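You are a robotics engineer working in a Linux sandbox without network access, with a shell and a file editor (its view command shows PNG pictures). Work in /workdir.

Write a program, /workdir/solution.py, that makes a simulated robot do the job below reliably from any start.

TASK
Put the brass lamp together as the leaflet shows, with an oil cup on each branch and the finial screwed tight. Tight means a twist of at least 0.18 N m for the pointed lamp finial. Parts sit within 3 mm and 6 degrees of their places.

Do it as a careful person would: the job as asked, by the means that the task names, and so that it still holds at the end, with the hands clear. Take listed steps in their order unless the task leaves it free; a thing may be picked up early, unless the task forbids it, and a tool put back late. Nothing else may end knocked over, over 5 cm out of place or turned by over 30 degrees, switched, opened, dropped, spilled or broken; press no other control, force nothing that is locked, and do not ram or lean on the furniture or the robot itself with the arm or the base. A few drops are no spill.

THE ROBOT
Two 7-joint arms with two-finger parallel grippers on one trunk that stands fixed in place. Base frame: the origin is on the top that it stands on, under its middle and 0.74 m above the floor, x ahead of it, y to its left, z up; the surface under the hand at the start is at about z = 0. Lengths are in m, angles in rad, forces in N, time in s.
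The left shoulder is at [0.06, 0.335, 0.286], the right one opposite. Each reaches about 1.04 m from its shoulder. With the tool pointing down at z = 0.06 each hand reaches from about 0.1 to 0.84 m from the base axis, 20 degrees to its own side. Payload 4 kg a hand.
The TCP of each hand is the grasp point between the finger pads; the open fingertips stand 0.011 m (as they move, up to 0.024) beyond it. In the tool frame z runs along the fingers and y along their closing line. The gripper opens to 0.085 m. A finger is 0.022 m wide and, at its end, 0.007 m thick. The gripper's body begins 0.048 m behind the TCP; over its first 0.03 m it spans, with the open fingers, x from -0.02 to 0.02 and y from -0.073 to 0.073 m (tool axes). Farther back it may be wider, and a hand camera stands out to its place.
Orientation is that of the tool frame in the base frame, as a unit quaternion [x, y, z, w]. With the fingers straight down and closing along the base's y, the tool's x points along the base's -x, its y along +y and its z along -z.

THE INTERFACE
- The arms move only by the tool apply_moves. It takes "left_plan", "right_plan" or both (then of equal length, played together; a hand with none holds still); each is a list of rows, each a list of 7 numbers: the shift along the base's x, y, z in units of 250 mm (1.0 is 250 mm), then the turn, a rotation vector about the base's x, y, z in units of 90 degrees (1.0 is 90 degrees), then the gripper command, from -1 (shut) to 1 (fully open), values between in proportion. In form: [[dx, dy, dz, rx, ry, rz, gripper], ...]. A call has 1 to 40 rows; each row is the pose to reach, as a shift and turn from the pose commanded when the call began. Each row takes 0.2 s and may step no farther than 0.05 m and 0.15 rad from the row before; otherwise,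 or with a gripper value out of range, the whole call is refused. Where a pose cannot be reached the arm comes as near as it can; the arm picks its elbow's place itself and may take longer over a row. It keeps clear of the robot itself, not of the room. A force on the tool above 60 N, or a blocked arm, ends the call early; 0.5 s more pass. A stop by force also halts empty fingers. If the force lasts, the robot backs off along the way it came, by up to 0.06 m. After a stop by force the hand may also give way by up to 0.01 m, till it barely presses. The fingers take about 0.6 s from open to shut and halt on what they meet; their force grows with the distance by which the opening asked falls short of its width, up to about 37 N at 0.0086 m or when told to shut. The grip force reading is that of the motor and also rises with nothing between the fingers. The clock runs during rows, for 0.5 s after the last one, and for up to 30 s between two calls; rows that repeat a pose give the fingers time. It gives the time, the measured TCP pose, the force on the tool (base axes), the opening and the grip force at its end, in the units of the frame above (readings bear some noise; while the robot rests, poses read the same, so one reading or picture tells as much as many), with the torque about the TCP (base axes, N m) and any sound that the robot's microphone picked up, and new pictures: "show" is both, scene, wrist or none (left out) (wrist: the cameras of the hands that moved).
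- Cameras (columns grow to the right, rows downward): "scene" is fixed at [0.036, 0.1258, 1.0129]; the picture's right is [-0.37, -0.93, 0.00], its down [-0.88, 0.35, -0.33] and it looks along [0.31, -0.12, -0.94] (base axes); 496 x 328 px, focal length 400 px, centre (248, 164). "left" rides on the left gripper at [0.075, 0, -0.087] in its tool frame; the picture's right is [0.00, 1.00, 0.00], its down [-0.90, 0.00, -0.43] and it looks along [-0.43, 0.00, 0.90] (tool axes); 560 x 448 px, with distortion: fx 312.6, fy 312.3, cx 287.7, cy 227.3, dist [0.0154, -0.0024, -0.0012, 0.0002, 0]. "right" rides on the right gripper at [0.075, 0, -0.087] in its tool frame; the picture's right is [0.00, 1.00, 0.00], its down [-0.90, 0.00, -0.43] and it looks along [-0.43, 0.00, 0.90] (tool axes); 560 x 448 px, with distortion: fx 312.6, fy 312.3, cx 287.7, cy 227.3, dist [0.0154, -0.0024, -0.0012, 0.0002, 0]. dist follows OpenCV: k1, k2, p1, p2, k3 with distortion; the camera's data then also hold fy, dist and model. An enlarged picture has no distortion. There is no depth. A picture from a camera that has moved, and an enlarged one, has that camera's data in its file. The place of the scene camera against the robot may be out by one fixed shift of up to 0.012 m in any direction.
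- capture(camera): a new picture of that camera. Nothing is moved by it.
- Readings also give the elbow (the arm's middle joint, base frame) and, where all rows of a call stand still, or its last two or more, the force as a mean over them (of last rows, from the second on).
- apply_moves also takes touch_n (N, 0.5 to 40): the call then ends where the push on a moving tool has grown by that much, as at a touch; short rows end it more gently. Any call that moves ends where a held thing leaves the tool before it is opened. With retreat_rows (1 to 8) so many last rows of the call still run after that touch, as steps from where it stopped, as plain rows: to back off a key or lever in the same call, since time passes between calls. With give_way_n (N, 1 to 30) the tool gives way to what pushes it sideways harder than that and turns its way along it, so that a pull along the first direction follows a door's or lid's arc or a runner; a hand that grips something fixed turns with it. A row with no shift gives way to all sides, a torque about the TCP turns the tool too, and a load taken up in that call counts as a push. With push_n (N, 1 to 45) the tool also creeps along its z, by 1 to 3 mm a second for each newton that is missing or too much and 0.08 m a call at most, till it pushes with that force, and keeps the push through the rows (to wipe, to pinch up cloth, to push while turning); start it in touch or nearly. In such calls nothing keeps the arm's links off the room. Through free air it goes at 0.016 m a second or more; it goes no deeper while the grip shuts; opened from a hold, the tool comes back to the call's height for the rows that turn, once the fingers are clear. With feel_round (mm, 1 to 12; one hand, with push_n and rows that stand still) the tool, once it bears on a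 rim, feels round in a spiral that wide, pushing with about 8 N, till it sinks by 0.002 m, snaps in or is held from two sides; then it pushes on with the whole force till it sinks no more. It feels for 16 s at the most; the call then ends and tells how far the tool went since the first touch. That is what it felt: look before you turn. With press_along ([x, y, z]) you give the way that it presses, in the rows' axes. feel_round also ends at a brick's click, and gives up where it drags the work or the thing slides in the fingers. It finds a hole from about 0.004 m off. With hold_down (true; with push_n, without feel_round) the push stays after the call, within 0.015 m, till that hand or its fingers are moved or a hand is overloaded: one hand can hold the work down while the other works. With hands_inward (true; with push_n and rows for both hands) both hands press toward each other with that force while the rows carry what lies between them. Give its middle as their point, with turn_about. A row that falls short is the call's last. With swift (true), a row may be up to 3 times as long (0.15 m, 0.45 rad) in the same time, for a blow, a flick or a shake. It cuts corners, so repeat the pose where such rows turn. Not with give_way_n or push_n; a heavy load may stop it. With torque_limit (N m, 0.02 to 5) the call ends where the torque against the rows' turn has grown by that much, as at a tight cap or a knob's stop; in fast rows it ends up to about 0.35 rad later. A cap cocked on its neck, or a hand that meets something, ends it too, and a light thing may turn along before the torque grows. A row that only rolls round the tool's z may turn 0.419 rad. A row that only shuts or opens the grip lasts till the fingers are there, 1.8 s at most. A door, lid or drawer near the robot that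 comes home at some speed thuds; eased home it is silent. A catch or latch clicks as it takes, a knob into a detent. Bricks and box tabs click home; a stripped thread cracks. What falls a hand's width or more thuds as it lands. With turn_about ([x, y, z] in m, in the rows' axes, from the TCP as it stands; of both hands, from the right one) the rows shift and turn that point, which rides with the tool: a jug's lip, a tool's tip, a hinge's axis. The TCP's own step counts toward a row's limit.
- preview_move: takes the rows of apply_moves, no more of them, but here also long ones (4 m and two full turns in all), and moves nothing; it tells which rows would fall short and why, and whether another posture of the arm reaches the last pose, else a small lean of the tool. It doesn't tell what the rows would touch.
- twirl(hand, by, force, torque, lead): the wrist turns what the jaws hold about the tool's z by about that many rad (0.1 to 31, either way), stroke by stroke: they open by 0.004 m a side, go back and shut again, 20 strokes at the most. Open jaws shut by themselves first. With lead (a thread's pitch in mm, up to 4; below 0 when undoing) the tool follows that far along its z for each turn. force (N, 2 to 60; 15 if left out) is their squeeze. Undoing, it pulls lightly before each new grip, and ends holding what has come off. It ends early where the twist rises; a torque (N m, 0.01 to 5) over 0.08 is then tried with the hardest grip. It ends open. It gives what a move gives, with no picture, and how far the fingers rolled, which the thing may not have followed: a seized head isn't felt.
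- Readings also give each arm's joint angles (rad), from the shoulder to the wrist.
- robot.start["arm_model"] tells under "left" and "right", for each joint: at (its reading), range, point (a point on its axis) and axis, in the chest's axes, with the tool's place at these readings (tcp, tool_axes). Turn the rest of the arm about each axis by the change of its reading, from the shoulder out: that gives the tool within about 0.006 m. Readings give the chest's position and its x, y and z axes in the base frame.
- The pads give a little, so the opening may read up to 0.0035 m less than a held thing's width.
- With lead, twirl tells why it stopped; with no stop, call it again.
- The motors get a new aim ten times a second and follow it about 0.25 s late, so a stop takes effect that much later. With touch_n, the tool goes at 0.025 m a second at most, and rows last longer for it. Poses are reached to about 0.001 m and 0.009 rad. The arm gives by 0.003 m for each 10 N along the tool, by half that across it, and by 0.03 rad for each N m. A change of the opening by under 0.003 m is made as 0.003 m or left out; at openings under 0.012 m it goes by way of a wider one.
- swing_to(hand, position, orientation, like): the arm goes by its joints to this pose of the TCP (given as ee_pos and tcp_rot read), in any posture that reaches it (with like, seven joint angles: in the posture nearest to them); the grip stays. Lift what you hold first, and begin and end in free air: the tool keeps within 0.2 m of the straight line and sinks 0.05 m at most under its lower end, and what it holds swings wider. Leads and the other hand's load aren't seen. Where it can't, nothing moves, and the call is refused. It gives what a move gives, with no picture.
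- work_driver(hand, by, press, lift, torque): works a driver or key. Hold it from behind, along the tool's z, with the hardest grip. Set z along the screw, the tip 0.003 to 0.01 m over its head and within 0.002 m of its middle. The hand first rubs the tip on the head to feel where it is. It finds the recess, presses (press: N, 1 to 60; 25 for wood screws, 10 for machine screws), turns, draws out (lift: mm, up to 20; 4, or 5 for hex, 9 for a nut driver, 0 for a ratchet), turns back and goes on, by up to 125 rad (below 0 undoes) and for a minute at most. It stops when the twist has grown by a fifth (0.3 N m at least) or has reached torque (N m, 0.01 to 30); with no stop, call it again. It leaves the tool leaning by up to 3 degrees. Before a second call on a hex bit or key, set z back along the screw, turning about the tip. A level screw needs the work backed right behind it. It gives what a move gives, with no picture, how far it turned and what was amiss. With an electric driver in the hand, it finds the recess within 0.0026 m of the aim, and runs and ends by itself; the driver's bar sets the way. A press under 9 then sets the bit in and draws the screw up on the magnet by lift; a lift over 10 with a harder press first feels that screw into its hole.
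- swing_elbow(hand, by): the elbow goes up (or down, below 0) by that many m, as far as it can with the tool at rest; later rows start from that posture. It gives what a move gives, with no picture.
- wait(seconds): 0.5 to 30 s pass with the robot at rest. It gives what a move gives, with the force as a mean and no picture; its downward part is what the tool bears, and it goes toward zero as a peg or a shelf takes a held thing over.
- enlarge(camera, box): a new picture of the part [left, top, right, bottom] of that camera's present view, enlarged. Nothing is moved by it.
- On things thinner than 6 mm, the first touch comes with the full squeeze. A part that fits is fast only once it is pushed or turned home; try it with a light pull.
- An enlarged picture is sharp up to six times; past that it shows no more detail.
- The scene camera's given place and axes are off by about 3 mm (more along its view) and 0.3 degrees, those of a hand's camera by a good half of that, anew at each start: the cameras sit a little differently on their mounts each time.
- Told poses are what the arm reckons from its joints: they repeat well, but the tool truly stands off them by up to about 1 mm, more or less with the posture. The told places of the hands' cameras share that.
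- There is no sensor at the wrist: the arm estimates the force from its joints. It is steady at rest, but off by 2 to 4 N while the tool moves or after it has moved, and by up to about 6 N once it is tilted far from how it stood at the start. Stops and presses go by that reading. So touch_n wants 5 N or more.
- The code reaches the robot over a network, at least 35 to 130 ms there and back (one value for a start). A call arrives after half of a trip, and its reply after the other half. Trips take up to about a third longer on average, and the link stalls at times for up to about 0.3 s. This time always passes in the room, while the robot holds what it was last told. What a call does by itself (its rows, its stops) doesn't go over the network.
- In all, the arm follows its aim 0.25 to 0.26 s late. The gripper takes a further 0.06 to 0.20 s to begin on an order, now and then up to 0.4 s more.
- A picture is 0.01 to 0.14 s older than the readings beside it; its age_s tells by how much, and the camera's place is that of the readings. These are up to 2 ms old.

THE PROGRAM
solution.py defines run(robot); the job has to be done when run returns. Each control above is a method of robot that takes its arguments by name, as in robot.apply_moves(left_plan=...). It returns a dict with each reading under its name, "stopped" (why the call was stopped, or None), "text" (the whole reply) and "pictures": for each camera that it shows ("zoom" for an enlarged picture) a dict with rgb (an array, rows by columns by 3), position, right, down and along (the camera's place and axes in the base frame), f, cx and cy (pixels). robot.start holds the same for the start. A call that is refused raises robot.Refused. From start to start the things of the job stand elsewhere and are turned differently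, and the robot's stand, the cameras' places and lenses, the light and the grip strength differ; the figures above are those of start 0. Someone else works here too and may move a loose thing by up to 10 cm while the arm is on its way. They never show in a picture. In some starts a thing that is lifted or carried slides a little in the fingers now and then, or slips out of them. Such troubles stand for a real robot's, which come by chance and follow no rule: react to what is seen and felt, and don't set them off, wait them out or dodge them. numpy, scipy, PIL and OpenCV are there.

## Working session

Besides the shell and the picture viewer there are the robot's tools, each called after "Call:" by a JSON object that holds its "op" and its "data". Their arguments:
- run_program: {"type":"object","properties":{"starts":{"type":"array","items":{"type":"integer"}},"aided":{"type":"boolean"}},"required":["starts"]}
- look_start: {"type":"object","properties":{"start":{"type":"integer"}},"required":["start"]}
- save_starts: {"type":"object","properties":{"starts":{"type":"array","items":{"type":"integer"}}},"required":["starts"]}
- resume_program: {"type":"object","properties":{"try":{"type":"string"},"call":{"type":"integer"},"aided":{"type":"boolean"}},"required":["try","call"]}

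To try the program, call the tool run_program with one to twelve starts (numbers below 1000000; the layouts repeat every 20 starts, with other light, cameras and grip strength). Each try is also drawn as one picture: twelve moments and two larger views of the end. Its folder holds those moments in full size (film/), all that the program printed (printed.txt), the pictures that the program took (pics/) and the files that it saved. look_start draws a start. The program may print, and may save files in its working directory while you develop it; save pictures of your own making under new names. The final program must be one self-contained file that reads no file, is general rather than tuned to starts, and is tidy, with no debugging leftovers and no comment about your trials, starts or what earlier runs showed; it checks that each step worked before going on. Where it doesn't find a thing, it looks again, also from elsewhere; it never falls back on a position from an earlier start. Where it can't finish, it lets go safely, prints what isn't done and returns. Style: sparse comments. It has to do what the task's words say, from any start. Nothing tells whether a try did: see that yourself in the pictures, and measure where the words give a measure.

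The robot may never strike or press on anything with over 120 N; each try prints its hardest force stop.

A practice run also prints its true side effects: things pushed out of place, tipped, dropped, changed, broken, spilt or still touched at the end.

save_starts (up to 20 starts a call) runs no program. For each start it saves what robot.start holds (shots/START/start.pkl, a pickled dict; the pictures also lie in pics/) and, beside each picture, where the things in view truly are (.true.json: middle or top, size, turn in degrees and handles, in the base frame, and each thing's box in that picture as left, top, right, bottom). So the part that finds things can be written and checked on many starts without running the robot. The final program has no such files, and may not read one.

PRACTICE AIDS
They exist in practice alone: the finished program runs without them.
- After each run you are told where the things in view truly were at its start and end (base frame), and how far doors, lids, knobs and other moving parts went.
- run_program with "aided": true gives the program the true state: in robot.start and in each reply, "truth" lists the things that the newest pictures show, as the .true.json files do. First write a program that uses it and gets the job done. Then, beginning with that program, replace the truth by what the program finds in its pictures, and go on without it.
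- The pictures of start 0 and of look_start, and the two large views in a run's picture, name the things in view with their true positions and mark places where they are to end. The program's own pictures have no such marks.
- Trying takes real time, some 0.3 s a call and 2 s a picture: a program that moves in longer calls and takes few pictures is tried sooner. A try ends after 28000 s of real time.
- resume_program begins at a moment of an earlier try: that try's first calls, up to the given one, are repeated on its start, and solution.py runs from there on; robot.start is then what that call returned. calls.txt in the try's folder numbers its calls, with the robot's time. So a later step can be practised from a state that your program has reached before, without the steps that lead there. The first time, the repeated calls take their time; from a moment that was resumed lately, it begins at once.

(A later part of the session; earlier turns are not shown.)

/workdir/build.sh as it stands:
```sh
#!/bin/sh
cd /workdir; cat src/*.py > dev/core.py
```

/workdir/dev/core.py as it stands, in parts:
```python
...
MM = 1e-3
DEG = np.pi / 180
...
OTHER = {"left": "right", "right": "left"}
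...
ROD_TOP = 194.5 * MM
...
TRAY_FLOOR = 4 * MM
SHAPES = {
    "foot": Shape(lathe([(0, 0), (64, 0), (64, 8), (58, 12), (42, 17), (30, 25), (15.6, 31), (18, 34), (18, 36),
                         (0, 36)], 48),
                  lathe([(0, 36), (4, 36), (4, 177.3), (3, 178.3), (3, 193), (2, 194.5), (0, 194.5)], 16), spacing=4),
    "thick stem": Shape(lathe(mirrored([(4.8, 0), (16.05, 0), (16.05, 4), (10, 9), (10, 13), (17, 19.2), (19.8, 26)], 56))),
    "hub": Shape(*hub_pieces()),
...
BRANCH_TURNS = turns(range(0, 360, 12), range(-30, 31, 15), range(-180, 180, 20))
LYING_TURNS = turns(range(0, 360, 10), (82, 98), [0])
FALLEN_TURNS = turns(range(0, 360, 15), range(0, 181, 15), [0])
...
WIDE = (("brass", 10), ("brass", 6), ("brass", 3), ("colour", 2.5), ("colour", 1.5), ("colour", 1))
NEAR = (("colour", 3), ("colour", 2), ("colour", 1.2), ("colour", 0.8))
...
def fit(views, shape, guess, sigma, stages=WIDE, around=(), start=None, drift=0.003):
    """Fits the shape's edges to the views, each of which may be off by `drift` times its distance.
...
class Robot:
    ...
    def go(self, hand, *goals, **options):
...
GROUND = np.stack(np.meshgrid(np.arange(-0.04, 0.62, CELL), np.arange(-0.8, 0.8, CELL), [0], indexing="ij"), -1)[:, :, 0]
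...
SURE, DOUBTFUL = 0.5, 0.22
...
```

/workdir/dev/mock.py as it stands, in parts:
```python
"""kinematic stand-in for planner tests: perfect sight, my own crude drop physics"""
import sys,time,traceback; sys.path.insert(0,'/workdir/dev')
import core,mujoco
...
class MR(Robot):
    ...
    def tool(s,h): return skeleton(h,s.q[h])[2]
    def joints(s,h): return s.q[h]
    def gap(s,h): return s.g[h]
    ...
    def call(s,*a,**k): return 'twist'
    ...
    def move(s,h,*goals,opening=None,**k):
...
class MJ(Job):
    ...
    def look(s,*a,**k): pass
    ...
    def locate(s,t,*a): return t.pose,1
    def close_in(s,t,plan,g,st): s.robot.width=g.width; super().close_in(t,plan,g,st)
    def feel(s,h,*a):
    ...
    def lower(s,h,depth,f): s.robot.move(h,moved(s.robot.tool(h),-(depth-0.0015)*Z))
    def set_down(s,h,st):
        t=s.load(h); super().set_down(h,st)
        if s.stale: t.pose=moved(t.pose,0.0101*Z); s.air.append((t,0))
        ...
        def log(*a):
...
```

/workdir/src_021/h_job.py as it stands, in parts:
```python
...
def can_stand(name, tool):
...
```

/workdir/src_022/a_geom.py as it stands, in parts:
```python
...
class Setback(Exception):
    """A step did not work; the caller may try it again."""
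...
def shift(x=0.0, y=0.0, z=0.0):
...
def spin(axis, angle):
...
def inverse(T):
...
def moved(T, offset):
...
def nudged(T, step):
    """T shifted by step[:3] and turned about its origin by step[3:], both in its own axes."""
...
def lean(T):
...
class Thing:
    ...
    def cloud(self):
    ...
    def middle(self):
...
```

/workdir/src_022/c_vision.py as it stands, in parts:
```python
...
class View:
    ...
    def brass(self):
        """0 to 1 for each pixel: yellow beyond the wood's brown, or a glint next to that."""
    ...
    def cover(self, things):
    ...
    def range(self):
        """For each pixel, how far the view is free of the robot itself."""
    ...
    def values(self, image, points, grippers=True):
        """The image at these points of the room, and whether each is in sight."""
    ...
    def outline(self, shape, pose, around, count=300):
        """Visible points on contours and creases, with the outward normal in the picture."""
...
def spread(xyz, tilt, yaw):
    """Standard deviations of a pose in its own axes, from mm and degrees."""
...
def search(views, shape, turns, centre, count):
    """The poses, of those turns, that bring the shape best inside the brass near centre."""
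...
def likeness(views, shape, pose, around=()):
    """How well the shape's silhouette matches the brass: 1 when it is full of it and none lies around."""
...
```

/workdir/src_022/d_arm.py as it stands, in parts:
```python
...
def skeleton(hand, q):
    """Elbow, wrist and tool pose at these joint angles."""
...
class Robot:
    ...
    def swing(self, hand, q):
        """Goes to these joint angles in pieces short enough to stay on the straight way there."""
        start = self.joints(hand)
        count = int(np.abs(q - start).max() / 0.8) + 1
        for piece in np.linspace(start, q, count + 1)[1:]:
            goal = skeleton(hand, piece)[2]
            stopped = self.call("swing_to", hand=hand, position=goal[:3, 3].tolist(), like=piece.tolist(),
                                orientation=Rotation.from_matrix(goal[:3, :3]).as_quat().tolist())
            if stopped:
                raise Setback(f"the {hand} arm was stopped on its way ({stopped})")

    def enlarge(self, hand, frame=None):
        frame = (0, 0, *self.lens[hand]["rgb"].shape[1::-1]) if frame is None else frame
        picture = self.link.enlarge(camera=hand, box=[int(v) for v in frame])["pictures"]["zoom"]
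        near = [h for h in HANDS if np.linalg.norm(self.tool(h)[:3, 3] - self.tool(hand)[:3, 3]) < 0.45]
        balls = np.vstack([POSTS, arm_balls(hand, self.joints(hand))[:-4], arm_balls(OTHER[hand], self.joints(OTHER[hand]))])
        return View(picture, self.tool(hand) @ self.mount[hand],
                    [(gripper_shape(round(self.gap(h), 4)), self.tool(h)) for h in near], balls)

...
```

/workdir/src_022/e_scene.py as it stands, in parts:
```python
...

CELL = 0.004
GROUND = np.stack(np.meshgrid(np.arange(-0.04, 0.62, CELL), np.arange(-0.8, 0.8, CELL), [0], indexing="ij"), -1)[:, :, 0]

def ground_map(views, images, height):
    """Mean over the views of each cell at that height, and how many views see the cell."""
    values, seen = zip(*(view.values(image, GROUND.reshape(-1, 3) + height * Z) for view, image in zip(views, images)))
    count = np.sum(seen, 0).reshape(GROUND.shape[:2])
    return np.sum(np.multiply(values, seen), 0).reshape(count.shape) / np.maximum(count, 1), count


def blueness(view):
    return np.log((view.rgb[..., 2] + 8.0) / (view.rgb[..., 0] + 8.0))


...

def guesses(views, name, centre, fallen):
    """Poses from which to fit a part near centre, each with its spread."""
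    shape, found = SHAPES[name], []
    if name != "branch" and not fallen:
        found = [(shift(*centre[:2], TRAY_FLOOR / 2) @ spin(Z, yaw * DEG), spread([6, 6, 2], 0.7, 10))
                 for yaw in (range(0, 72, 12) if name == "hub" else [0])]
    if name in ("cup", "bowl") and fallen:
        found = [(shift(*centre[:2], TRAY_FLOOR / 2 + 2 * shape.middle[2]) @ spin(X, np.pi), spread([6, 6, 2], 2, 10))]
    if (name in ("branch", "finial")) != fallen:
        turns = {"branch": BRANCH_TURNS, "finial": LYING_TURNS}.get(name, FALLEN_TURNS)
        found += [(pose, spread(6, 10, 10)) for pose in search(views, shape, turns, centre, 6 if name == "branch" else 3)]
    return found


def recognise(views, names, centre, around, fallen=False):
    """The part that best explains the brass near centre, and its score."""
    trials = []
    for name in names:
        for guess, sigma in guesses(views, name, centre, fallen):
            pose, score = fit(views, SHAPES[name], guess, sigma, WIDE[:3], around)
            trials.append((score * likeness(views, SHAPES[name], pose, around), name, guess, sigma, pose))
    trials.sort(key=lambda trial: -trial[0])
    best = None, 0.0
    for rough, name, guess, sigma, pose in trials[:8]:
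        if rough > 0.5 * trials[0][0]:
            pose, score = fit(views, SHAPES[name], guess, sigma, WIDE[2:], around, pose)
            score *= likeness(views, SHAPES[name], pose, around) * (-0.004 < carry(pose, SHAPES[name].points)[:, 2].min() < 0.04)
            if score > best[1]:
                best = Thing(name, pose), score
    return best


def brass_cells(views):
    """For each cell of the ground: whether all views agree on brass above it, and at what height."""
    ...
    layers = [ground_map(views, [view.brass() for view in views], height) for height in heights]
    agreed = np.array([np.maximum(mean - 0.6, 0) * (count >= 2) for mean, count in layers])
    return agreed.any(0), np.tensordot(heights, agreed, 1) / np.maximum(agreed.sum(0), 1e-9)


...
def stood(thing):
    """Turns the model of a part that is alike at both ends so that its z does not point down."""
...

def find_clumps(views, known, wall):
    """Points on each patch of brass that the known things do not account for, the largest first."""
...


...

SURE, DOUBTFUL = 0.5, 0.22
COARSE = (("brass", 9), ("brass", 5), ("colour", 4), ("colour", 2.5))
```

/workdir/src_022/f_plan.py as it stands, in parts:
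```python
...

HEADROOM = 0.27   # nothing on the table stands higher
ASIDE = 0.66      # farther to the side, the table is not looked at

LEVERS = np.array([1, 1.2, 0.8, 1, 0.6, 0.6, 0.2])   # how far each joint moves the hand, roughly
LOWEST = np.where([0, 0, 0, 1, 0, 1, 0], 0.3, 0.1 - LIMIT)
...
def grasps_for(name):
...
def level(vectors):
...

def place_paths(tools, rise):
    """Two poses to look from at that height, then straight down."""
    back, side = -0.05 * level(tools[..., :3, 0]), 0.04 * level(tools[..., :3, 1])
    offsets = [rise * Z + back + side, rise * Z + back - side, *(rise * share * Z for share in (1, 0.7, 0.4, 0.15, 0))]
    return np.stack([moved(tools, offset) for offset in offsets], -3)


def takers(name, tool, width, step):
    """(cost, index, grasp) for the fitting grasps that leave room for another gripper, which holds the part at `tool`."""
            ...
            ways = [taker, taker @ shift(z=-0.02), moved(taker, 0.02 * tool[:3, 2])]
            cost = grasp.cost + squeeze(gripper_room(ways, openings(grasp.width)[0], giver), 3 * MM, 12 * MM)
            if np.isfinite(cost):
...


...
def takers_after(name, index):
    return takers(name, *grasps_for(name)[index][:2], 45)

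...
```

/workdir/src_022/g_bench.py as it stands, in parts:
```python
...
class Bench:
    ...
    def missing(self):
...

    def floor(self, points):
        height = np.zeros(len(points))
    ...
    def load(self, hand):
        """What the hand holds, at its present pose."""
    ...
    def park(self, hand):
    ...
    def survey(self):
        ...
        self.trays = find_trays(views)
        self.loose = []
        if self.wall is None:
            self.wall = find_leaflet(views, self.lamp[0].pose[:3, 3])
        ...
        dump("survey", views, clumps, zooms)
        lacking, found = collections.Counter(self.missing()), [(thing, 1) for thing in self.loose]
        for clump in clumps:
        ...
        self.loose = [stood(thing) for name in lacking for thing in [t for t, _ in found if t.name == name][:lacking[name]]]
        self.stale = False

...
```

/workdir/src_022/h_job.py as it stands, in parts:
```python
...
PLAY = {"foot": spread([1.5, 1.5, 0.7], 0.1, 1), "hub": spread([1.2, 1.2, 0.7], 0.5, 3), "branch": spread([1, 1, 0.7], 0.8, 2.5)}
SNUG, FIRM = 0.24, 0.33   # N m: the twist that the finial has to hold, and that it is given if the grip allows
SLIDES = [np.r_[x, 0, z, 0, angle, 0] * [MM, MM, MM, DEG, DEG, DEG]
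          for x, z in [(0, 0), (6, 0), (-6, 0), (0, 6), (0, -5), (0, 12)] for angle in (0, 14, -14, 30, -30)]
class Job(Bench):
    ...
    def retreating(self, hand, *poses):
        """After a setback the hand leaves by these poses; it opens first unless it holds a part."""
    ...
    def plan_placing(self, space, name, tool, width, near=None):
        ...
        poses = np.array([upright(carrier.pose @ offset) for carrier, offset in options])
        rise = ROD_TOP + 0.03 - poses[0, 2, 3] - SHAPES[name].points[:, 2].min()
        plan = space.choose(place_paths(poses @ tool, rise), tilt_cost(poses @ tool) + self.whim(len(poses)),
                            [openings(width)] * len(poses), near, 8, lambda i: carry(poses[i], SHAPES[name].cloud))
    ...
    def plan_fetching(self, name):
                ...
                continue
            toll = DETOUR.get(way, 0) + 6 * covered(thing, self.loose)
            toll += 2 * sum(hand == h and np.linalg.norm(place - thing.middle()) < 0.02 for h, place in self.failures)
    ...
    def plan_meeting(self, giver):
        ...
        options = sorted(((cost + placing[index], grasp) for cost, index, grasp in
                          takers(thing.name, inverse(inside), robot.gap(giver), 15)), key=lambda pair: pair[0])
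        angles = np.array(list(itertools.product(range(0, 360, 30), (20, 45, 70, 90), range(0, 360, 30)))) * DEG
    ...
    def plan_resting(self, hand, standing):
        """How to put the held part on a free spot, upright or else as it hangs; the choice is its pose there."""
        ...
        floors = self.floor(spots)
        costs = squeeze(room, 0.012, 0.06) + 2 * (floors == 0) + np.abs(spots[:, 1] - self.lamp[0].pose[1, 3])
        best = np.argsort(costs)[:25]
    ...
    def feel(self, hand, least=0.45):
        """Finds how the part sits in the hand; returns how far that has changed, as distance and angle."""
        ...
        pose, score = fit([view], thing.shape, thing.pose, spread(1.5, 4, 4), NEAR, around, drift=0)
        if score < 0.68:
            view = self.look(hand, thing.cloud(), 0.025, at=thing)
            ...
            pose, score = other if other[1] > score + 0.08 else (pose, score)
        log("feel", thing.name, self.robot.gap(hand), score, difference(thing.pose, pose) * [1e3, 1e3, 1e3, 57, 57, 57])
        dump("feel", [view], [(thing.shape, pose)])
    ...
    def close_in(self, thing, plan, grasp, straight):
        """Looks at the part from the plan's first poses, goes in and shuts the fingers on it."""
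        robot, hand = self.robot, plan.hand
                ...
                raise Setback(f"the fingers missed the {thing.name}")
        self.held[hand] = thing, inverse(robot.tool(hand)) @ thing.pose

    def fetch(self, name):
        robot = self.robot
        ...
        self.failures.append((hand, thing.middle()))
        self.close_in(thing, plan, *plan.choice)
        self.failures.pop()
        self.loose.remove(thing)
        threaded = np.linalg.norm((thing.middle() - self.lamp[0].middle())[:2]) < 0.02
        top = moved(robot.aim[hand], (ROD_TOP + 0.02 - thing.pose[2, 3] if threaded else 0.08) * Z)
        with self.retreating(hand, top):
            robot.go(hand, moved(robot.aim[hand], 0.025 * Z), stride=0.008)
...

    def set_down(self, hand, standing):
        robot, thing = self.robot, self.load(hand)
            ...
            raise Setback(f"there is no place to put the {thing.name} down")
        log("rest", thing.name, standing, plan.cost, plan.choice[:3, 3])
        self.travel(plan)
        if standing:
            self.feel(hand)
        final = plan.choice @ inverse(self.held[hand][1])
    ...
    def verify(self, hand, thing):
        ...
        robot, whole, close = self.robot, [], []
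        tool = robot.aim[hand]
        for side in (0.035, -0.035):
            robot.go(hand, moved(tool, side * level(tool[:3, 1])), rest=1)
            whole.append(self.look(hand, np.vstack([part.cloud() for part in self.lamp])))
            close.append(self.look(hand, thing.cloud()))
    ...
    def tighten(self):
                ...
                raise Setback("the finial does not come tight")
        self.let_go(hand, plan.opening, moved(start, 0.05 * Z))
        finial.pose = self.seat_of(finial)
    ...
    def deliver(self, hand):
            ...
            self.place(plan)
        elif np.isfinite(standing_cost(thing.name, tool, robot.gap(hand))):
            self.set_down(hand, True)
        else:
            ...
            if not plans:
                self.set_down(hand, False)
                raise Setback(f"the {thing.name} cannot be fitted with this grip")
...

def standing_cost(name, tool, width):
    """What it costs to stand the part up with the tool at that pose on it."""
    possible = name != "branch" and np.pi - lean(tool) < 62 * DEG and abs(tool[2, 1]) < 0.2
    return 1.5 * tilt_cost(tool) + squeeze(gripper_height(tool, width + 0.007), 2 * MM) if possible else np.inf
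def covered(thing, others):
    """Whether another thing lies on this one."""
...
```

View /workdir/tmp/a.png

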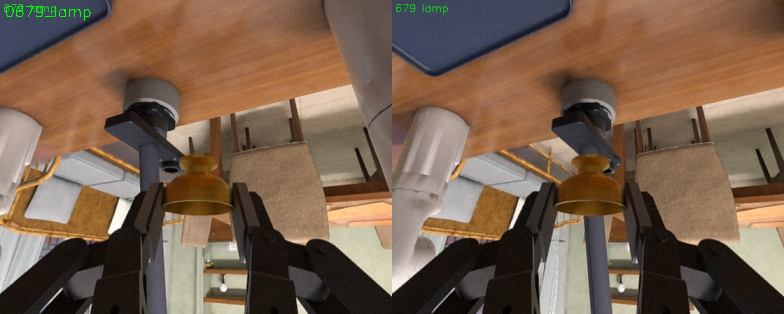

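```bash
cd /workdir; cat > dev/ed.py <<'E'
def sub(f,a,b,n=1):
    f='/workdir/src/'+f+'.py'; s=open(f).read(); assert s.count(a)>=1,(f,a); assert n==0 or s.count(a)==n,(f,a,s.count(a)); open(f,'w').write(s.replace(a,b))
def span(f,a,b,new):
    f='/workdir/src/'+f+'.py'; s=open(f).read(); i=s.index(a); j=s.index(b,i) if b else len(s); open(f,'w').write(s[:i]+new+s[j:])
E
python - <<'E'
import sys; sys.path.insert(0,'/workdir/dev')
from ed import *
# arm
span('d_arm','        start = self.joints(hand)\n        count','    def enlarge','''        start = self.joints(hand)
        way = np.linspace(start, q, int(np.abs(q - start).max() / 0.8) + 2)
        for before, piece in zip(way, way[1:]):
            poses = skeleton(hand, np.linspace(before, piece, 5)[1:])[2]
            try:
                stopped = self.call("swing_to", hand=hand, position=poses[-1, :3, 3].tolist(), like=piece.tolist(),
                                    orientation=Rotation.from_matrix(poses[-1, :3, :3]).as_quat().tolist())
            except Setback:
                stopped = self.go(hand, *poses, stride=0.025)
            if stopped:
                raise Setback(f"the {hand} arm was stopped on its way ({stopped})")

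''')
# plan
span('f_plan','def place_paths','    offsets = [rise','''def place_paths(tools, rise, ahead=0.05):
    """Two poses from which the camera sees what is below, at that height, then straight down."""
    back = np.maximum(-0.16 * tools[..., 2:3, 0] - 0.05, -ahead) * level(tools[..., :3, 0])
    side = 0.04 * level(tools[..., :3, 1])
''')
sub('f_plan','def takers(name, tool, width, step):','def takers(name, tool, width, step, least):')
sub('f_plan','giver), 3 * MM, 12 * MM)','giver), least, 12 * MM)')
sub('f_plan','[index][:2], 45)','[index][:2], 45, 3.5 * MM)')
sub('h_job','robot.gap(giver), 15))','robot.gap(giver), 15, 1.5 * MM))')
# scene
span('e_scene','    values, seen = zip(*','def blueness','''    values, seen = zip(*(view.values(image, GROUND.reshape(-1, 3) + height * Z) for view, image in zip(views, images)))
    seen = seen & ~np.isnan(values)
    count = seen.sum(0).reshape(GROUND.shape[:2])
    return np.where(seen, values, 0).sum(0).reshape(count.shape) / np.maximum(count, 1), count


''')
span('e_scene','def guesses','    trials.sort(','''def guesses(views, name, centre, fallen):
    """(name, pose, spread) from which to fit a part near centre."""
    shape, found = SHAPES[name], []
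    if name != "branch" and not fallen:
        found = [(shift(*centre[:2], TRAY_FLOOR / 2) @ spin(Z, yaw * DEG), spread([6, 6, 2], 0.7, 10))
                 for yaw in (range(0, 72, 12) if name == "hub" else [0])]
    if name in ("cup", "bowl") and fallen:
        found = [(shift(*centre[:2], TRAY_FLOOR / 2 + 2 * shape.middle[2]) @ spin(X, np.pi), spread([6, 6, 2], 2, 10))]
    if (name in ("branch", "finial")) != fallen:
        turns = {"branch": BRANCH_TURNS, "finial": LYING_TURNS}.get(name, FALLEN_TURNS)
        found += [(pose, spread(6, 10, 10)) for pose in search(views, shape, turns, centre, 6 if name == "branch" else 3)]
    return [(name, *guess) for guess in found]


def recognise(views, candidates, around):
    """The part, from these guesses, that best explains the brass in the views, and its score."""
    trials = []
    for name, guess, sigma in candidates:
        pose, score = fit(views, SHAPES[name], guess, sigma, WIDE[:3], around)
        trials.append((score * likeness(views, SHAPES[name], pose, around), name, guess, sigma, pose))
''')
span('e_scene','def brass_cells','    agreed = ','''def brass_cells(views, apart_from=()):
    """For each cell of the ground: whether all views agree on brass above it, and at what height."""
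    heights = np.arange(0.006, 0.06, 0.006)
    images = [np.where(ndimage.binary_dilation(view.cover(apart_from), iterations=2), np.nan, view.brass()) for view in views]
    layers = [ground_map(views, images, height) for height in heights]
''')
span('e_scene','def find_clumps','SURE, DOUBTFUL','''def find_clumps(views, lamp, wall):
    """Points on each patch of brass beside the lamp, the largest first."""
    cells, height = brass_cells(views, lamp)
    taken = cKDTree(np.r_[wall, lamp[0].cloud()][:, :2])
    cells[cells] = (taken.query(GROUND[cells][:, :2])[0] > 0.006) & (np.abs(GROUND[cells][:, 1]) < ASIDE + 0.04)
    labels, count = ndimage.label(ndimage.binary_dilation(cells))
    clumps = [(GROUND + height[..., None] * Z)[cells & (labels == k + 1)] for k in range(count)]
    return sorted((clump for clump in clumps if 8 <= len(clump) < 700), key=len, reverse=True)


def touches(clump, thing):
    return cKDTree(thing.cloud()[:, :2]).query(clump[:, :2])[0] < 0.01


def name_clump(views, clump, names, around, earlier):
    """The part that best explains the clump, and its score. What lay there earlier is tried first."""
    def attempts():
        yield [(thing.name, thing.pose, spread(4, 4, 4)) for thing in earlier if touches(clump, thing).mean() > 0.3]
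        along = (clump - clump.mean(0)) @ np.linalg.svd(clump - clump.mean(0), full_matrices=False)[2][:2].T
        halves = [clump[side * along[:, k] >= 0] for k in (0, 1) for side in (1, -1) if len(clump) > 90]
        for piece, fallen in [(clump, False), (clump, True), *((half, False) for half in halves)]:
            yield [guess for name in names for guess in guesses(views, name, piece.mean(0), fallen)]

    best = None, 0.0
    for candidates in attempts():
        best = max(best, recognise(views, candidates, around), key=lambda pair: pair[1])
        if best[1] > SURE:
            break
    log("clump", len(clump), clump.mean(0), best[0] and best[0].name, best[1])
    return best


def name_clumps(clumps, zooms, names, known, earlier):
    """The parts in the clumps, each of which is shown by some views; the surest first."""
    found = []
    for clump, views in zip(clumps, zooms):
        for attempt in range(4):
            for thing, _ in found:
                clump = clump[~touches(clump, thing)]
            if len(clump) < (20 if attempt else 8) or not views:
                break
            around = [thing for thing in known + [thing for thing, _ in found]
                      if np.linalg.norm(thing.middle() - clump.mean(0)) < thing.shape.radius + 0.1]
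            thing, score = name_clump(views, clump, names, around, earlier)
            if score < DOUBTFUL or any(np.linalg.norm(thing.middle() - other.middle()) < 0.005 for other, _ in found):
                break
            found.append((thing, score))
            if not touches(clump, thing).any():
                break
    return [stood(thing) for thing, _ in sorted(found, key=lambda pair: -pair[1])]


''')
sub('f_plan','''HEADROOM = 0.27   # nothing on the table stands higher
ASIDE = 0.66      # farther to the side, the table is not looked at
''','')
sub('e_scene','CELL = 0.004\n','''HEADROOM = 0.27   # nothing on the table stands higher
ASIDE = 0.66      # farther to the side, the table is not searched
CELL = 0.004
''')
sub('g_bench','''        self.loose = []
        if self.wall''','''        earlier, self.loose = self.loose, []
        if self.wall''')
span('g_bench','        lacking, found =','        self.stale = False','''        lacking = collections.Counter(self.missing())
        found = self.loose + name_clumps(clumps, zooms, list(lacking), self.trays + self.lamp + self.loose, earlier)
        self.loose = [thing for name in lacking for thing in [t for t in found if t.name == name][:lacking[name]]]
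''')
sub('g_bench','''    def floor(self''','''    def off_axis(self, thing):
        return np.linalg.norm((thing.middle() - self.lamp[0].middle())[:2])

    def floor(self''')
# job
f='h_job'
sub(f,'''SHAPES[name].points[:, 2].min()
''','''SHAPES[name].points[:, 2].min() + 0.03 * (name == "finial")
''')
sub(f,'''6 * covered(thing, self.loose)''','''9 * covered(thing, self.loose) + 6 * (self.off_axis(thing) > SPAN)''')
sub(f,'''SNUG, FIRM =''','''SPAN = 0.15   # parts nearer to the lamp than this are taken first, as its branches will overhang them
SNUG, FIRM =''')
sub(f,'''+ np.abs(spots[:, 1] - self.lamp[0].pose[1, 3])''','''+ np.abs(spots - [0.33, self.lamp[0].pose[1, 3], 0]) @ [10, 1, 0]''')
span(f,'        if score < 0.68:','        log("feel"','''
        def evidence(result):
            return (result[1] - 0.3) * len(view.outline(thing.shape, result[0], around)[0])

        if score < 0.68:
            view = self.look(hand, thing.cloud(), 0.025, at=thing)
            trials = [fit([view], thing.shape, start, spread(4, 8, 8), [("colour", r) for r in (6, 4, 2.5)], around, drift=0)
                      for start in [pose] + [nudged(tool, slide) @ before for slide in SLIDES]]
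            other = max((fit([view], thing.shape, start, spread(2, 4, 4), NEAR, around, drift=0)
                         for start, _ in sorted(trials, key=evidence)[-5:]), key=evidence)
            if other[1] > score + 0.08 and evidence(other) > 1.2 * evidence((pose, score)):
                pose, score = other
''')
sub(f,'''        """Looks at the part from the plan's first poses, goes in and shuts the fingers on it."""''','''        """Looks at the part from the plan's first poses, goes in and shuts the fingers on it. Returns the path."""''')
sub(f,'''        self.held[hand] = thing, inverse(robot.tool(hand)) @ thing.pose
''','''        self.held[hand] = thing, inverse(robot.tool(hand)) @ thing.pose
        return path
''')
sub(f,'''        self.close_in(thing, plan, *plan.choice)
        self.failures.pop()''','''        path = self.close_in(thing, plan, *plan.choice)
        self.failures.pop()''')
span(f,'        threaded = ','        with self.retreating(hand, top)','''        threaded = self.off_axis(thing) < 0.02
        top = moved(robot.aim[hand], (ROD_TOP + 0.02 - thing.pose[2, 3]) * Z) if threaded else path[1]
''')
span(f,'    def set_down','        log("rest"','''    def set_down(self, hand):
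        robot, thing = self.robot, self.load(hand)
        self.park(OTHER[hand])
        plan = self.can_stand(hand) and self.plan_resting(hand, True)
        standing, plan = bool(plan), plan or self.plan_resting(hand, False)
        if plan is None:
            raise Setback(f"there is no place to put the {thing.name} down")
''')
sub(f,'''        if standing:
            self.feel(hand)''','''        self.feel(hand, 0)''')
sub(f,'''    def set_down(''','''    def can_stand(self, hand):
        thing, inside = self.held[hand]
        return np.isfinite(standing_cost(thing.name, inverse(inside), self.robot.gap(hand), 68 * DEG))

    def set_down(''')
sub(f,'''def standing_cost(name, tool, width):''','''def standing_cost(name, tool, width, steepest=62 * DEG):''')
sub(f,'lean(tool) < 62 * DEG and','lean(tool) < steepest and')
sub(f,'''        elif np.isfinite(standing_cost(thing.name, tool, robot.gap(hand))):
            self.set_down(hand, True)''','''        elif self.can_stand(hand):
            self.set_down(hand)''')
sub(f,'self.set_down(hand, False)','self.set_down(hand)',0)
sub(f,'''        tool = robot.aim[hand]
        for side in (0.035, -0.035):
            robot.go(hand, moved(tool, side * level(tool[:3, 1])), rest=1)
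''','''        for pose in place_paths(robot.aim[hand], 0, 0)[:2]:
            robot.move(hand, pose, rest=1)
''')
sub(f,'moved(start, 0.05 * Z))','moved(start, 0.06 * Z))')
E
./build.sh; sed -i 's/def set_down(s,h,st):/def set_down(s,h):/; s/super().set_down(h,st)/super().set_down(h)/; s/super().close_in(t,plan,g,st)/return super().close_in(t,plan,g,st)/' dev/mock.py; grep -n "def set_down" -A24 src/h_job.py; python - <<'E'
import sys; sys.path.insert(0,'/workdir/dev')
from dbg import *
G=grasps_for('branch')
for least in (3,3.5):
    print(least,collections.Counter((g.width,round(g.cost,1)) for g in G if g.width in(0.01,) and takers('branch',g.tool,g.width,45,least*MM)))
E
```

```text
254:    def set_down(self, hand):
255-        robot, thing = self.robot, self.load(hand)
256-        self.park(OTHER[hand])
257-        plan = self.can_stand(hand) and self.plan_resting(hand, True)
258-        standing, plan = bool(plan), plan or self.plan_resting(hand, False)
259-        if plan is None:
260-            raise Setback(f"there is no place to put the {thing.name} down")
261-        log("rest", thing.name, standing, plan.cost, plan.choice[:3, 3])
262-        self.travel(plan)
263-        self.feel(hand, 0)
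264-        final = plan.choice @ inverse(self.held[hand][1])
265-        with self.retreating(hand, plan.path[0]):
266-            robot.go(hand, moved(final, 0.04 * Z))
267-            robot.move(hand, moved(final, -0.0005 * Z if standing else -0.01 * Z), touch_n=7, rest=1)
268-            self.check_hold(hand)
269-        log("rested", difference(final, robot.tool(hand)) * [1e3, 1e3, 1e3, 57, 57, 57], robot.force(hand))
270-        self.loose.append(self.load(hand))
271-        self.stale |= not standing
272-        self.let_go(hand, plan.opening, plan.path[0])
273-
274-    def let_go(self, hand, opening, away):
275-        self.robot.grip(hand, opening)
276-        self.held.pop(hand, None)
277-        self.robot.move(hand, moved(self.robot.aim[hand], 0.025 * Z), stride=0.008)
278-        self.robot.move(hand, moved(self.robot.aim[hand], (away[2, 3] - self.robot.aim[hand][2, 3]) * Z), rest=1)
3 Counter({(0.01, 1.3): 68, (0.01, 0.6): 56, (0.01, 0.3): 52})
3.5 Counter({(0.01, 1.3): 64, (0.01, 0.6): 56, (0.01, 0.3): 52})
```

```bash
cd /workdir && ls && wc -l src/*.py && cat build.sh && cat solution.py && cat dev/run.py && cat dev/mk.sh
```

```text
build.sh
dev
pics
runs
shots
solution.py
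src
src_021
src_022
src_old1
start0
tmp
  208 src/a_geom.py
   64 src/b_parts.py
  233 src/c_vision.py
  273 src/d_arm.py
  188 src/e_scene.py
  218 src/f_plan.py
  228 src/g_bench.py
  489 src/h_job.py
 1901 total
#!/bin/sh
cd /workdir; cat src/*.py > dev/core.py
import sys; sys.path.insert(0,'/workdir/dev')
from run import full
def run(link): full(link)
"""dev harness: logging, dumps, checkpoints"""
import sys,time,os,pickle,traceback,json
sys.path.insert(0,'/workdir/dev')
import dbg,core
from dbg import *
class Link:
    def __init__(s,l,n=0): s._l=l; s.n=n; s.start=l.start; s.Refused=l.Refused; s.clock=0; s.last=l.start; s.tr=open('trace.txt','w',buffering=1)
    def __getattr__(s,k):
        def f(**a):
            s.n+=1; t=s.clock; h=a.get('hand') or ('left' if 'left_plan' in a else 'right')
            try: r=getattr(s._l,k)(**a)
            except s.Refused as e:
                s.n-=1; core.log('REFUSED',k,h,str(e)[:100],np.array(s.last[h+'_joint angles']),np.array(a.get('like',[0])),np.array(s.last[core.OTHER[h]+'_joint angles'])); raise
            s.clock=r.get('clock',s.clock)
            if 'clock' in r:
                s.last=r
                print(s.n,k,h,f'{s.clock-t:.1f}s',fmt(np.array(r[h+'_ee_pos'])),fmt(np.array(r[h+'_joint angles'])),'F',fmt(np.array(r[h+'_ft_force'])),'gap',r[h+'_finger_gap'],'dq '+fmt(np.abs(np.array(a['like'])-r[h+'_joint angles']).max()) if 'like' in a else {x:y for x,y in a.items() if 'plan' not in x},file=s.tr)
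                if 'ound' in r['text']: core.log('SOUND',[x for x in r['text'].splitlines() if 'ound' in x])
            if r.get('stopped'): core.log('STOP',k,r['stopped'])
            return r
        return f
def fmt(x):
    if isinstance(x,(float,np.floating)): return f'{x:.4g}'
    if isinstance(x,np.ndarray): return np.array2string(x,precision=3 if abs(x).max()<1 else 2,suppress_small=True,max_line_width=300)
    if isinstance(x,tuple): return '('+' '.join(map(fmt,x))+')'
    return str(x)
def setup(link,n=0,pics=True):
    L=Link(link,n); f=open('log.txt','w',buffering=1); t0=time.time()
    core.log=lambda *a: print(f'[{L.n} {L.clock:.0f}s {time.time()-t0:.0f}r]',*map(fmt,a),file=f)
    core.trace=lambda *a: print('     ',*map(fmt,a),file=L.tr)
    os.makedirs('d',exist_ok=True)
    def dump(name,views,*rest):
        if name=='survey':
            al=views+[v for z in rest[1] for v in z]; cs=[v.cache for v in al]
            for v in al: v.cache={}
            pickle.dump((views,*rest),open(f'survey{L.n}.pkl','wb'))
            for v,c in zip(al,cs): v.cache=c
        elif pics:
            try: cv2.imwrite(f'd/{L.n:04d}_{name}.jpg',np.hstack([cv2.resize(draw(v,[tuple(t) for t in rest[0]],f'{L.n} {name}'),(560,448)) for v in views]))
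            except Exception as e: core.log('dump failed',e)
    core.dump=dump
    return L
def save(job,tag):
    l=job.robot.link; job.robot.link=None
    pickle.dump((l.n,job),open(f'state_{tag}.pkl','wb')); job.robot.link=l; core.log('STATE',tag,l.n)
def restore(link,path):
    n,job=pickle.load(open(path,'rb')); job.robot.link=setup(link,n)
    for t in job.trays+job.lamp+job.loose+[t for t,_ in job.held.values()]: t.shape=SHAPES[t.name]
    if not hasattr(job.robot,'aim'): job.robot.aim={h:job.robot.tool(h) for h in HANDS}; job.stale=False; job.surveys=1; job.parked=set()
    return job
def loop(job,until=lambda: False,most=6):
    k=len(job.lamp)
    while job.missing() and not until():
        try:
            job.advance(); save(job,job.robot.link.n)
            if len(job.lamp)>k: job.setbacks=0; k=len(job.lamp)
        except Setback as e:
            core.log('SETBACK',e,' < '.join(f'{x.name}:{x.lineno}' for x in traceback.extract_tb(e.__traceback__)[::-1])); job.setbacks+=1
            if job.setbacks>=most: raise
def guard(f):
    try: f()
    except Exception: e=sys.exc_info()[1]; core.log('EXC',repr(e),' < '.join(f'{x.name}:{x.lineno}' for x in traceback.extract_tb(e.__traceback__)[::-1])); print(repr(e)[:200])
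def full(link):
    L=setup(link); lg=core.log
    def log(*a):
        if a[0]=='SETBACK': a=(*a,' < '.join(f'{x.name}:{x.lineno}' for x in traceback.extract_tb(a[1].__traceback__)[::-1]))
        lg(*a)
    core.log=log
    adv=core.Job.advance
    def advance(job):
        try: adv(job)
        finally: save(job,L.n)
    core.Job.advance=advance
    guard(lambda: core.run(L)); lg('END cpu',time.process_time())
#!/bin/sh
# mk.sh from to : mock runs on two cores
cd /workdir; export OMP_NUM_THREADS=1 OPENBLAS_NUM_THREADS=1
seq $1 $2 | xargs -P2 -n2 python dev/mock.py > tmp/m.txt 2>&1
```

```bash
cd /workdir && cat src/a_geom.py src/b_parts.py
```

```text
"""Assembles the brass lamp: thick stem, hub, five branches, five cups, slim stem, bowl, finial."""
import collections
import contextlib
import functools
import itertools

import cv2
import numpy as np
from scipy import ndimage
from scipy.spatial import cKDTree
from scipy.spatial.transform import Rotation

MM = 1e-3
DEG = np.pi / 180
HANDS = ("left", "right")
OTHER = {"left": "right", "right": "left"}
X, Y, Z = np.eye(3)
DICE = np.random.default_rng(0)


def log(*a): pass
def trace(*a): pass
def dump(*a): pass


class Setback(Exception):
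    """A step did not work; the caller may try it again."""


# ---------------------------------------------------------------- poses (4 x 4, stackable)

def shift(x=0.0, y=0.0, z=0.0):
    T = np.eye(4)
    T[:3, 3] = x, y, z
    return T


def turn(vector):
    vector = np.asarray(vector, float)
    T = np.tile(np.eye(4), vector.shape[:-1] + (1, 1))
    T[..., :3, :3] = Rotation.from_rotvec(vector.reshape(-1, 3)).as_matrix().reshape(T.shape[:-2] + (3, 3))
    return T


def spin(axis, angle):
    return turn(np.multiply.outer(angle, axis))


def inverse(T):
    return np.linalg.inv(T)


def carry(T, points):
    return points @ np.swapaxes(T[..., :3, :3], -1, -2) + (T[:3, 3] if T.ndim == 2 else T[..., None, :3, 3])


def moved(T, offset):
    T = T.copy()
    T[..., :3, 3] += offset
    return T


def nudged(T, step):
    """T shifted by step[:3] and turned about its origin by step[3:], both in its own axes."""
    return T @ shift(*step[:3]) @ turn(step[3:])


def difference(A, B):
    D = inverse(A) @ B
    return np.r_[D[:3, 3], Rotation.from_matrix(D[:3, :3]).as_rotvec()]


def apart(A, B):
    """Distance and angle between two poses."""
    return np.linalg.norm(difference(A, B).reshape(2, 3), axis=1)


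def unit(v):
    return v / np.maximum(np.linalg.norm(v, axis=-1, keepdims=True), 1e-12)


def lean(T):
    return np.arccos(np.clip(T[..., 2, 2], -1, 1))


def heading(T):
    return np.arctan2(T[1, 0] - T[0, 1], T[0, 0] + T[1, 1])


def upright(T):
    return shift(*T[:3, 3]) @ spin(Z, heading(T))


def pointing(yaw, tilt):
    """Tool pointing down; its camera looks toward yaw, and the fingers lean that way by tilt."""
    return spin(Z, yaw) @ spin(Y, np.pi - np.asarray(tilt))


# ---------------------------------------------------------------- shapes (sizes in mm)

def loft(rings):
    """Closed mesh through rings of equally many points, which run anticlockwise."""
    rings = np.array(rings, float)
    count, n = rings.shape[:2]
    a = (np.arange(count - 1)[:, None] * n + np.arange(n)).ravel()
    b = a // n * n + (a + 1) % n
    return rings.reshape(-1, 3), np.r_[np.c_[a, b, b + n], np.c_[a, b + n, a + n]]


def lathe(profile, n=36, at=(0, 0, 0), axis=Z):
    angle = np.arange(n) * 2 * np.pi / n
    points, faces = loft([np.c_[r * np.cos(angle), r * np.sin(angle), np.full(n, z)] for r, z in profile])
    return Rotation.align_vectors([axis], [Z])[0].apply(points) + at, faces


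def prism(levels, at=(0, 0, 0), closed=True):
    """Rectangular levels (half x, half y, z), from below."""
    if closed:
        levels = [(0, 0, levels[0][2]), *levels, (0, 0, levels[-1][2])]
    points, faces = loft([[(x, y, z), (-x, y, z), (-x, -y, z), (x, -y, z)] for x, y, z in levels])
    return points + at, faces


def box(x0, x1, y0, y1, z0, z1):
    half = (x1 - x0) / 2, (y1 - y0) / 2
    return prism([(*half, z0), (*half, z1)], at=((x0 + x1) / 2, (y0 + y1) / 2, 0))


def rounded(half_a, half_b, radius):
    """Outline of a rectangle with round corners, anticlockwise."""
    angle = np.linspace(0, np.pi / 2, 5)
    line = np.c_[half_a - radius + radius * np.cos(angle), half_b - radius + radius * np.sin(angle)]
    line = np.r_[line, line[::-1] * [-1, 1]]
    return np.r_[line, -line]


def tube(path, radius):
    pieces = []
    for (x0, z0), (x1, z1) in zip(path, path[1:]):
        along = np.array([x1 - x0, 0, z1 - z0])
        length = np.linalg.norm(along)
        arc = [(radius * np.cos(a), radius * np.sin(a)) for a in np.radians([0, 23, 46, 68, 90])]
        profile = [(r, -z) for r, z in arc[::-1]] + [(r, length + z) for r, z in arc]
        pieces.append(lathe(profile, 14, (x0, 0, z0), along / length))
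    return pieces


class Shape:
    """A union of meshes, with the edges that can show in a picture and points on its surface."""

    def __init__(self, *pieces, spacing=2.5):
        points, faces, base = [], [], 0
        for p, f in pieces:
            p, index = np.unique(np.round(p, 4) + 0.0, axis=0, return_inverse=True)
            points.append(p)
            faces.append(index.ravel()[f] + base)
            base += len(p)
        self.points, faces = np.vstack(points) * MM, np.vstack(faces)
        a, b, c = self.points[faces.T]
        normals = np.cross(b - a, c - a)
        area = np.linalg.norm(normals, axis=1) / 2
        keep = area > 1e-12
        self.faces, self.normals, area = faces[keep], unit(normals[keep]), area[keep]
        pairs = np.sort(self.faces[:, [0, 1, 1, 2, 2, 0]].reshape(-1, 2), axis=1)
        order = np.lexsort(pairs.T)
        twin = (pairs[order[1:]] == pairs[order[:-1]]).all(1)
        edges, sides = pairs[order[:-1][twin]], np.c_[order[:-1][twin], order[1:][twin]] // 3
        bend = (self.normals[sides[:, 0]] * self.normals[sides[:, 1]]).sum(1)
        real = bend < 0.99999
        self.edges, self.sides, self.sharp = edges[real], sides[real], bend[real] < np.cos(43 * DEG)
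        rng = np.random.default_rng(0)
        count = int(8 * area.sum() / (spacing * MM) ** 2)
        corners = self.points[self.faces[rng.choice(len(area), count, p=area / area.sum())]]
        cloud = np.r_[self.points, np.einsum("nk,nkd->nd", rng.dirichlet([1, 1, 1], len(corners)), corners)]
        self.cloud = cloud[np.unique(np.round(cloud / (spacing * MM)), axis=0, return_index=True)[1]]
        self.middle = (self.points.min(0) + self.points.max(0)) / 2
        self.radius = np.linalg.norm(self.points - self.middle, axis=1).max()

    def facing(self, eye):
        return ((eye - self.points[self.faces[:, 0]]) * self.normals).sum(1) > 0

    def landmarks(self, count):
        chosen, far = [], np.linalg.norm(self.cloud - self.middle, axis=1)
        for _ in range(count):
            chosen.append(self.cloud[far.argmax()])
            far = np.minimum(far, np.linalg.norm(self.cloud - chosen[-1], axis=1))
        return np.array(chosen)


class Thing:
    def __init__(self, name, pose):
        self.name, self.shape, self.pose = name, SHAPES[name], pose

    def __iter__(self):
        return iter((self.shape, self.pose))

    def cloud(self):
        return carry(self.pose, self.shape.cloud)

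    def middle(self):
        return carry(self.pose, self.shape.middle)


def joined(things, frame):
    """One shape for all these things, in that frame."""
    return Shape(*((carry(inverse(frame) @ pose, shape.points) / MM, shape.faces) for shape, pose in things), spacing=20)




def mirrored(half, height):
    """Closed profile of a bored part whose upper half mirrors the lower."""
    return half + [(r, height - z) for r, z in half[::-1]] + half[:1]


def hub_pieces():
    pieces = [lathe(mirrored([(4.5, 1), (5.5, 0), (27.1, 0), (29, 3), (29, 6), (27.5, 8.5)], 20), 40)]
    for k in range(5):
        points, faces = prism([(5.3, 3.3, 14), (5.3, 3.3, 20.05), (5.35, 3.35, 20.05)], (SLOT / MM, 0, 0), False)
        pieces.append((carry(spin(Z, k * 72 * DEG), points), faces[:, ::-1]))
    return pieces


def tray(half_x, half_y):
    ring = [(rounded(half_x - inset, half_y - inset, 17 - inset) * size, z) for inset, size, z in
            [(0, 0, 0), (0, 1, 0), (0, 1, 14), (4, 1, 14), (7, 1, 4), (0, 0, 4)]]
    return loft([np.c_[line, np.full(len(line), z)] for line, z in ring])


SLOT = 18.8 * MM                       # radius of the hub's slots
DISC = np.array([66, 0, 11.5]) * MM    # a branch's cup seat, from the top of its tab
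SAG = shift(8 * MM) @ spin(Y, 1.5 * DEG) @ shift(-8 * MM)   # a branch droops in its slot
ROD_TOP = 194.5 * MM
THREAD = 6 * MM                        # how far the finial is screwed down
TRAY_FLOOR = 4 * MM

SHAPES = {
    "foot": Shape(lathe([(0, 0), (64, 0), (64, 8), (58, 12), (42, 17), (30, 25), (15.6, 31), (18, 34), (18, 36),
                         (0, 36)], 48),
                  lathe([(0, 36), (4, 36), (4, 177.3), (3, 178.3), (3, 193), (2, 194.5), (0, 194.5)], 16), spacing=4),
    "thick stem": Shape(lathe(mirrored([(4.8, 0), (16.05, 0), (16.05, 4), (10, 9), (10, 13), (17, 19.2), (19.8, 26)], 56))),
    "hub": Shape(*hub_pieces()),
    "branch": Shape(prism([(3.8, 1.9, -19.6), (5, 3, -17.4), (5, 3, 0)]),
                    prism([(8.9, 4.1, 0), (9.5, 4.7, 0.6), (9.5, 4.7, 12.6), (8.9, 4.1, 13.2)], (4.8, 0, 0)),
                    *tube([(12.8, 7.8), (23.6, 15.5), (36.6, 11.8), (44.7, -4), (56.5, -9.2), (64.8, -3.9), (66, 3)],
                          4.6),
                    lathe([(0, 8), (5, 8), (8, 14.5), (5, 21), (0, 21)], 20, (30, 0, 0)),
                    lathe([(0, 4.3), (5.6, 4.3), (12, 8.5), (12, 11.5), (3, 11.5), (3, 18.3), (1.6, 21), (0, 21)], 24,
                          (66, 0, 0)), spacing=2),
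    "cup": Shape(lathe([(0, 10), (3.4, 10), (3.4, 1), (4.6, 0), (11.2, 0), (11.2, 2), (7.4, 5), (7.4, 9), (15, 13),
                        (19.5, 18.5), (20.58, 28), (18.93, 28), (17.5, 19), (11, 15), (0, 14)], 32)),
    "slim stem": Shape(lathe(mirrored([(4.8, 0), (12.07, 0), (12.07, 4), (9, 7), (9, 19), (12.2, 22.5), (12.4, 24.9)], 50))),
    "bowl": Shape(lathe([(4.5, 1), (5.5, 0), (14, 0), (22.5, 3.6), (28, 11), (29.6, 20), (27.9, 20), (26.5, 12),
                         (20.7, 6), (11, 4), (9, 8), (9, 20), (4.5, 20), (4.5, 1)], 40)),
    "finial": Shape(lathe([(0, 10), (3, 10), (3, 1), (4, 0), (10.4, 0), (10.4, 3), (7.7, 6), (8.6, 13.4),
                           (13.7, 18.6), (14.6, 25), (13.8, 30.5), (2.5, 47.7), (0.9, 54), (0, 54)], 24)),
    "parts tray": Shape(tray(130, 145), spacing=3),
    "branch tray": Shape(tray(105, 135), box(16, 46.5, -122, 122, 4, 34), spacing=3),
}
COUNT = {"thick stem": 1, "hub": 1, "branch": 5, "cup": 5, "slim stem": 1, "bowl": 1, "finial": 1}


def turns(yaws, pitches, rolls):
    angles = np.array(list(itertools.product(yaws, pitches, rolls))) * DEG
    return spin(Z, angles[:, 0]) @ spin(Y, angles[:, 1]) @ spin(X, angles[:, 2])


BRANCH_TURNS = turns(range(0, 360, 12), range(-30, 31, 15), range(-180, 180, 20))
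LYING_TURNS = turns(range(0, 360, 10), (82, 98), [0])
FALLEN_TURNS = turns(range(0, 360, 15), range(0, 181, 15), [0])
```

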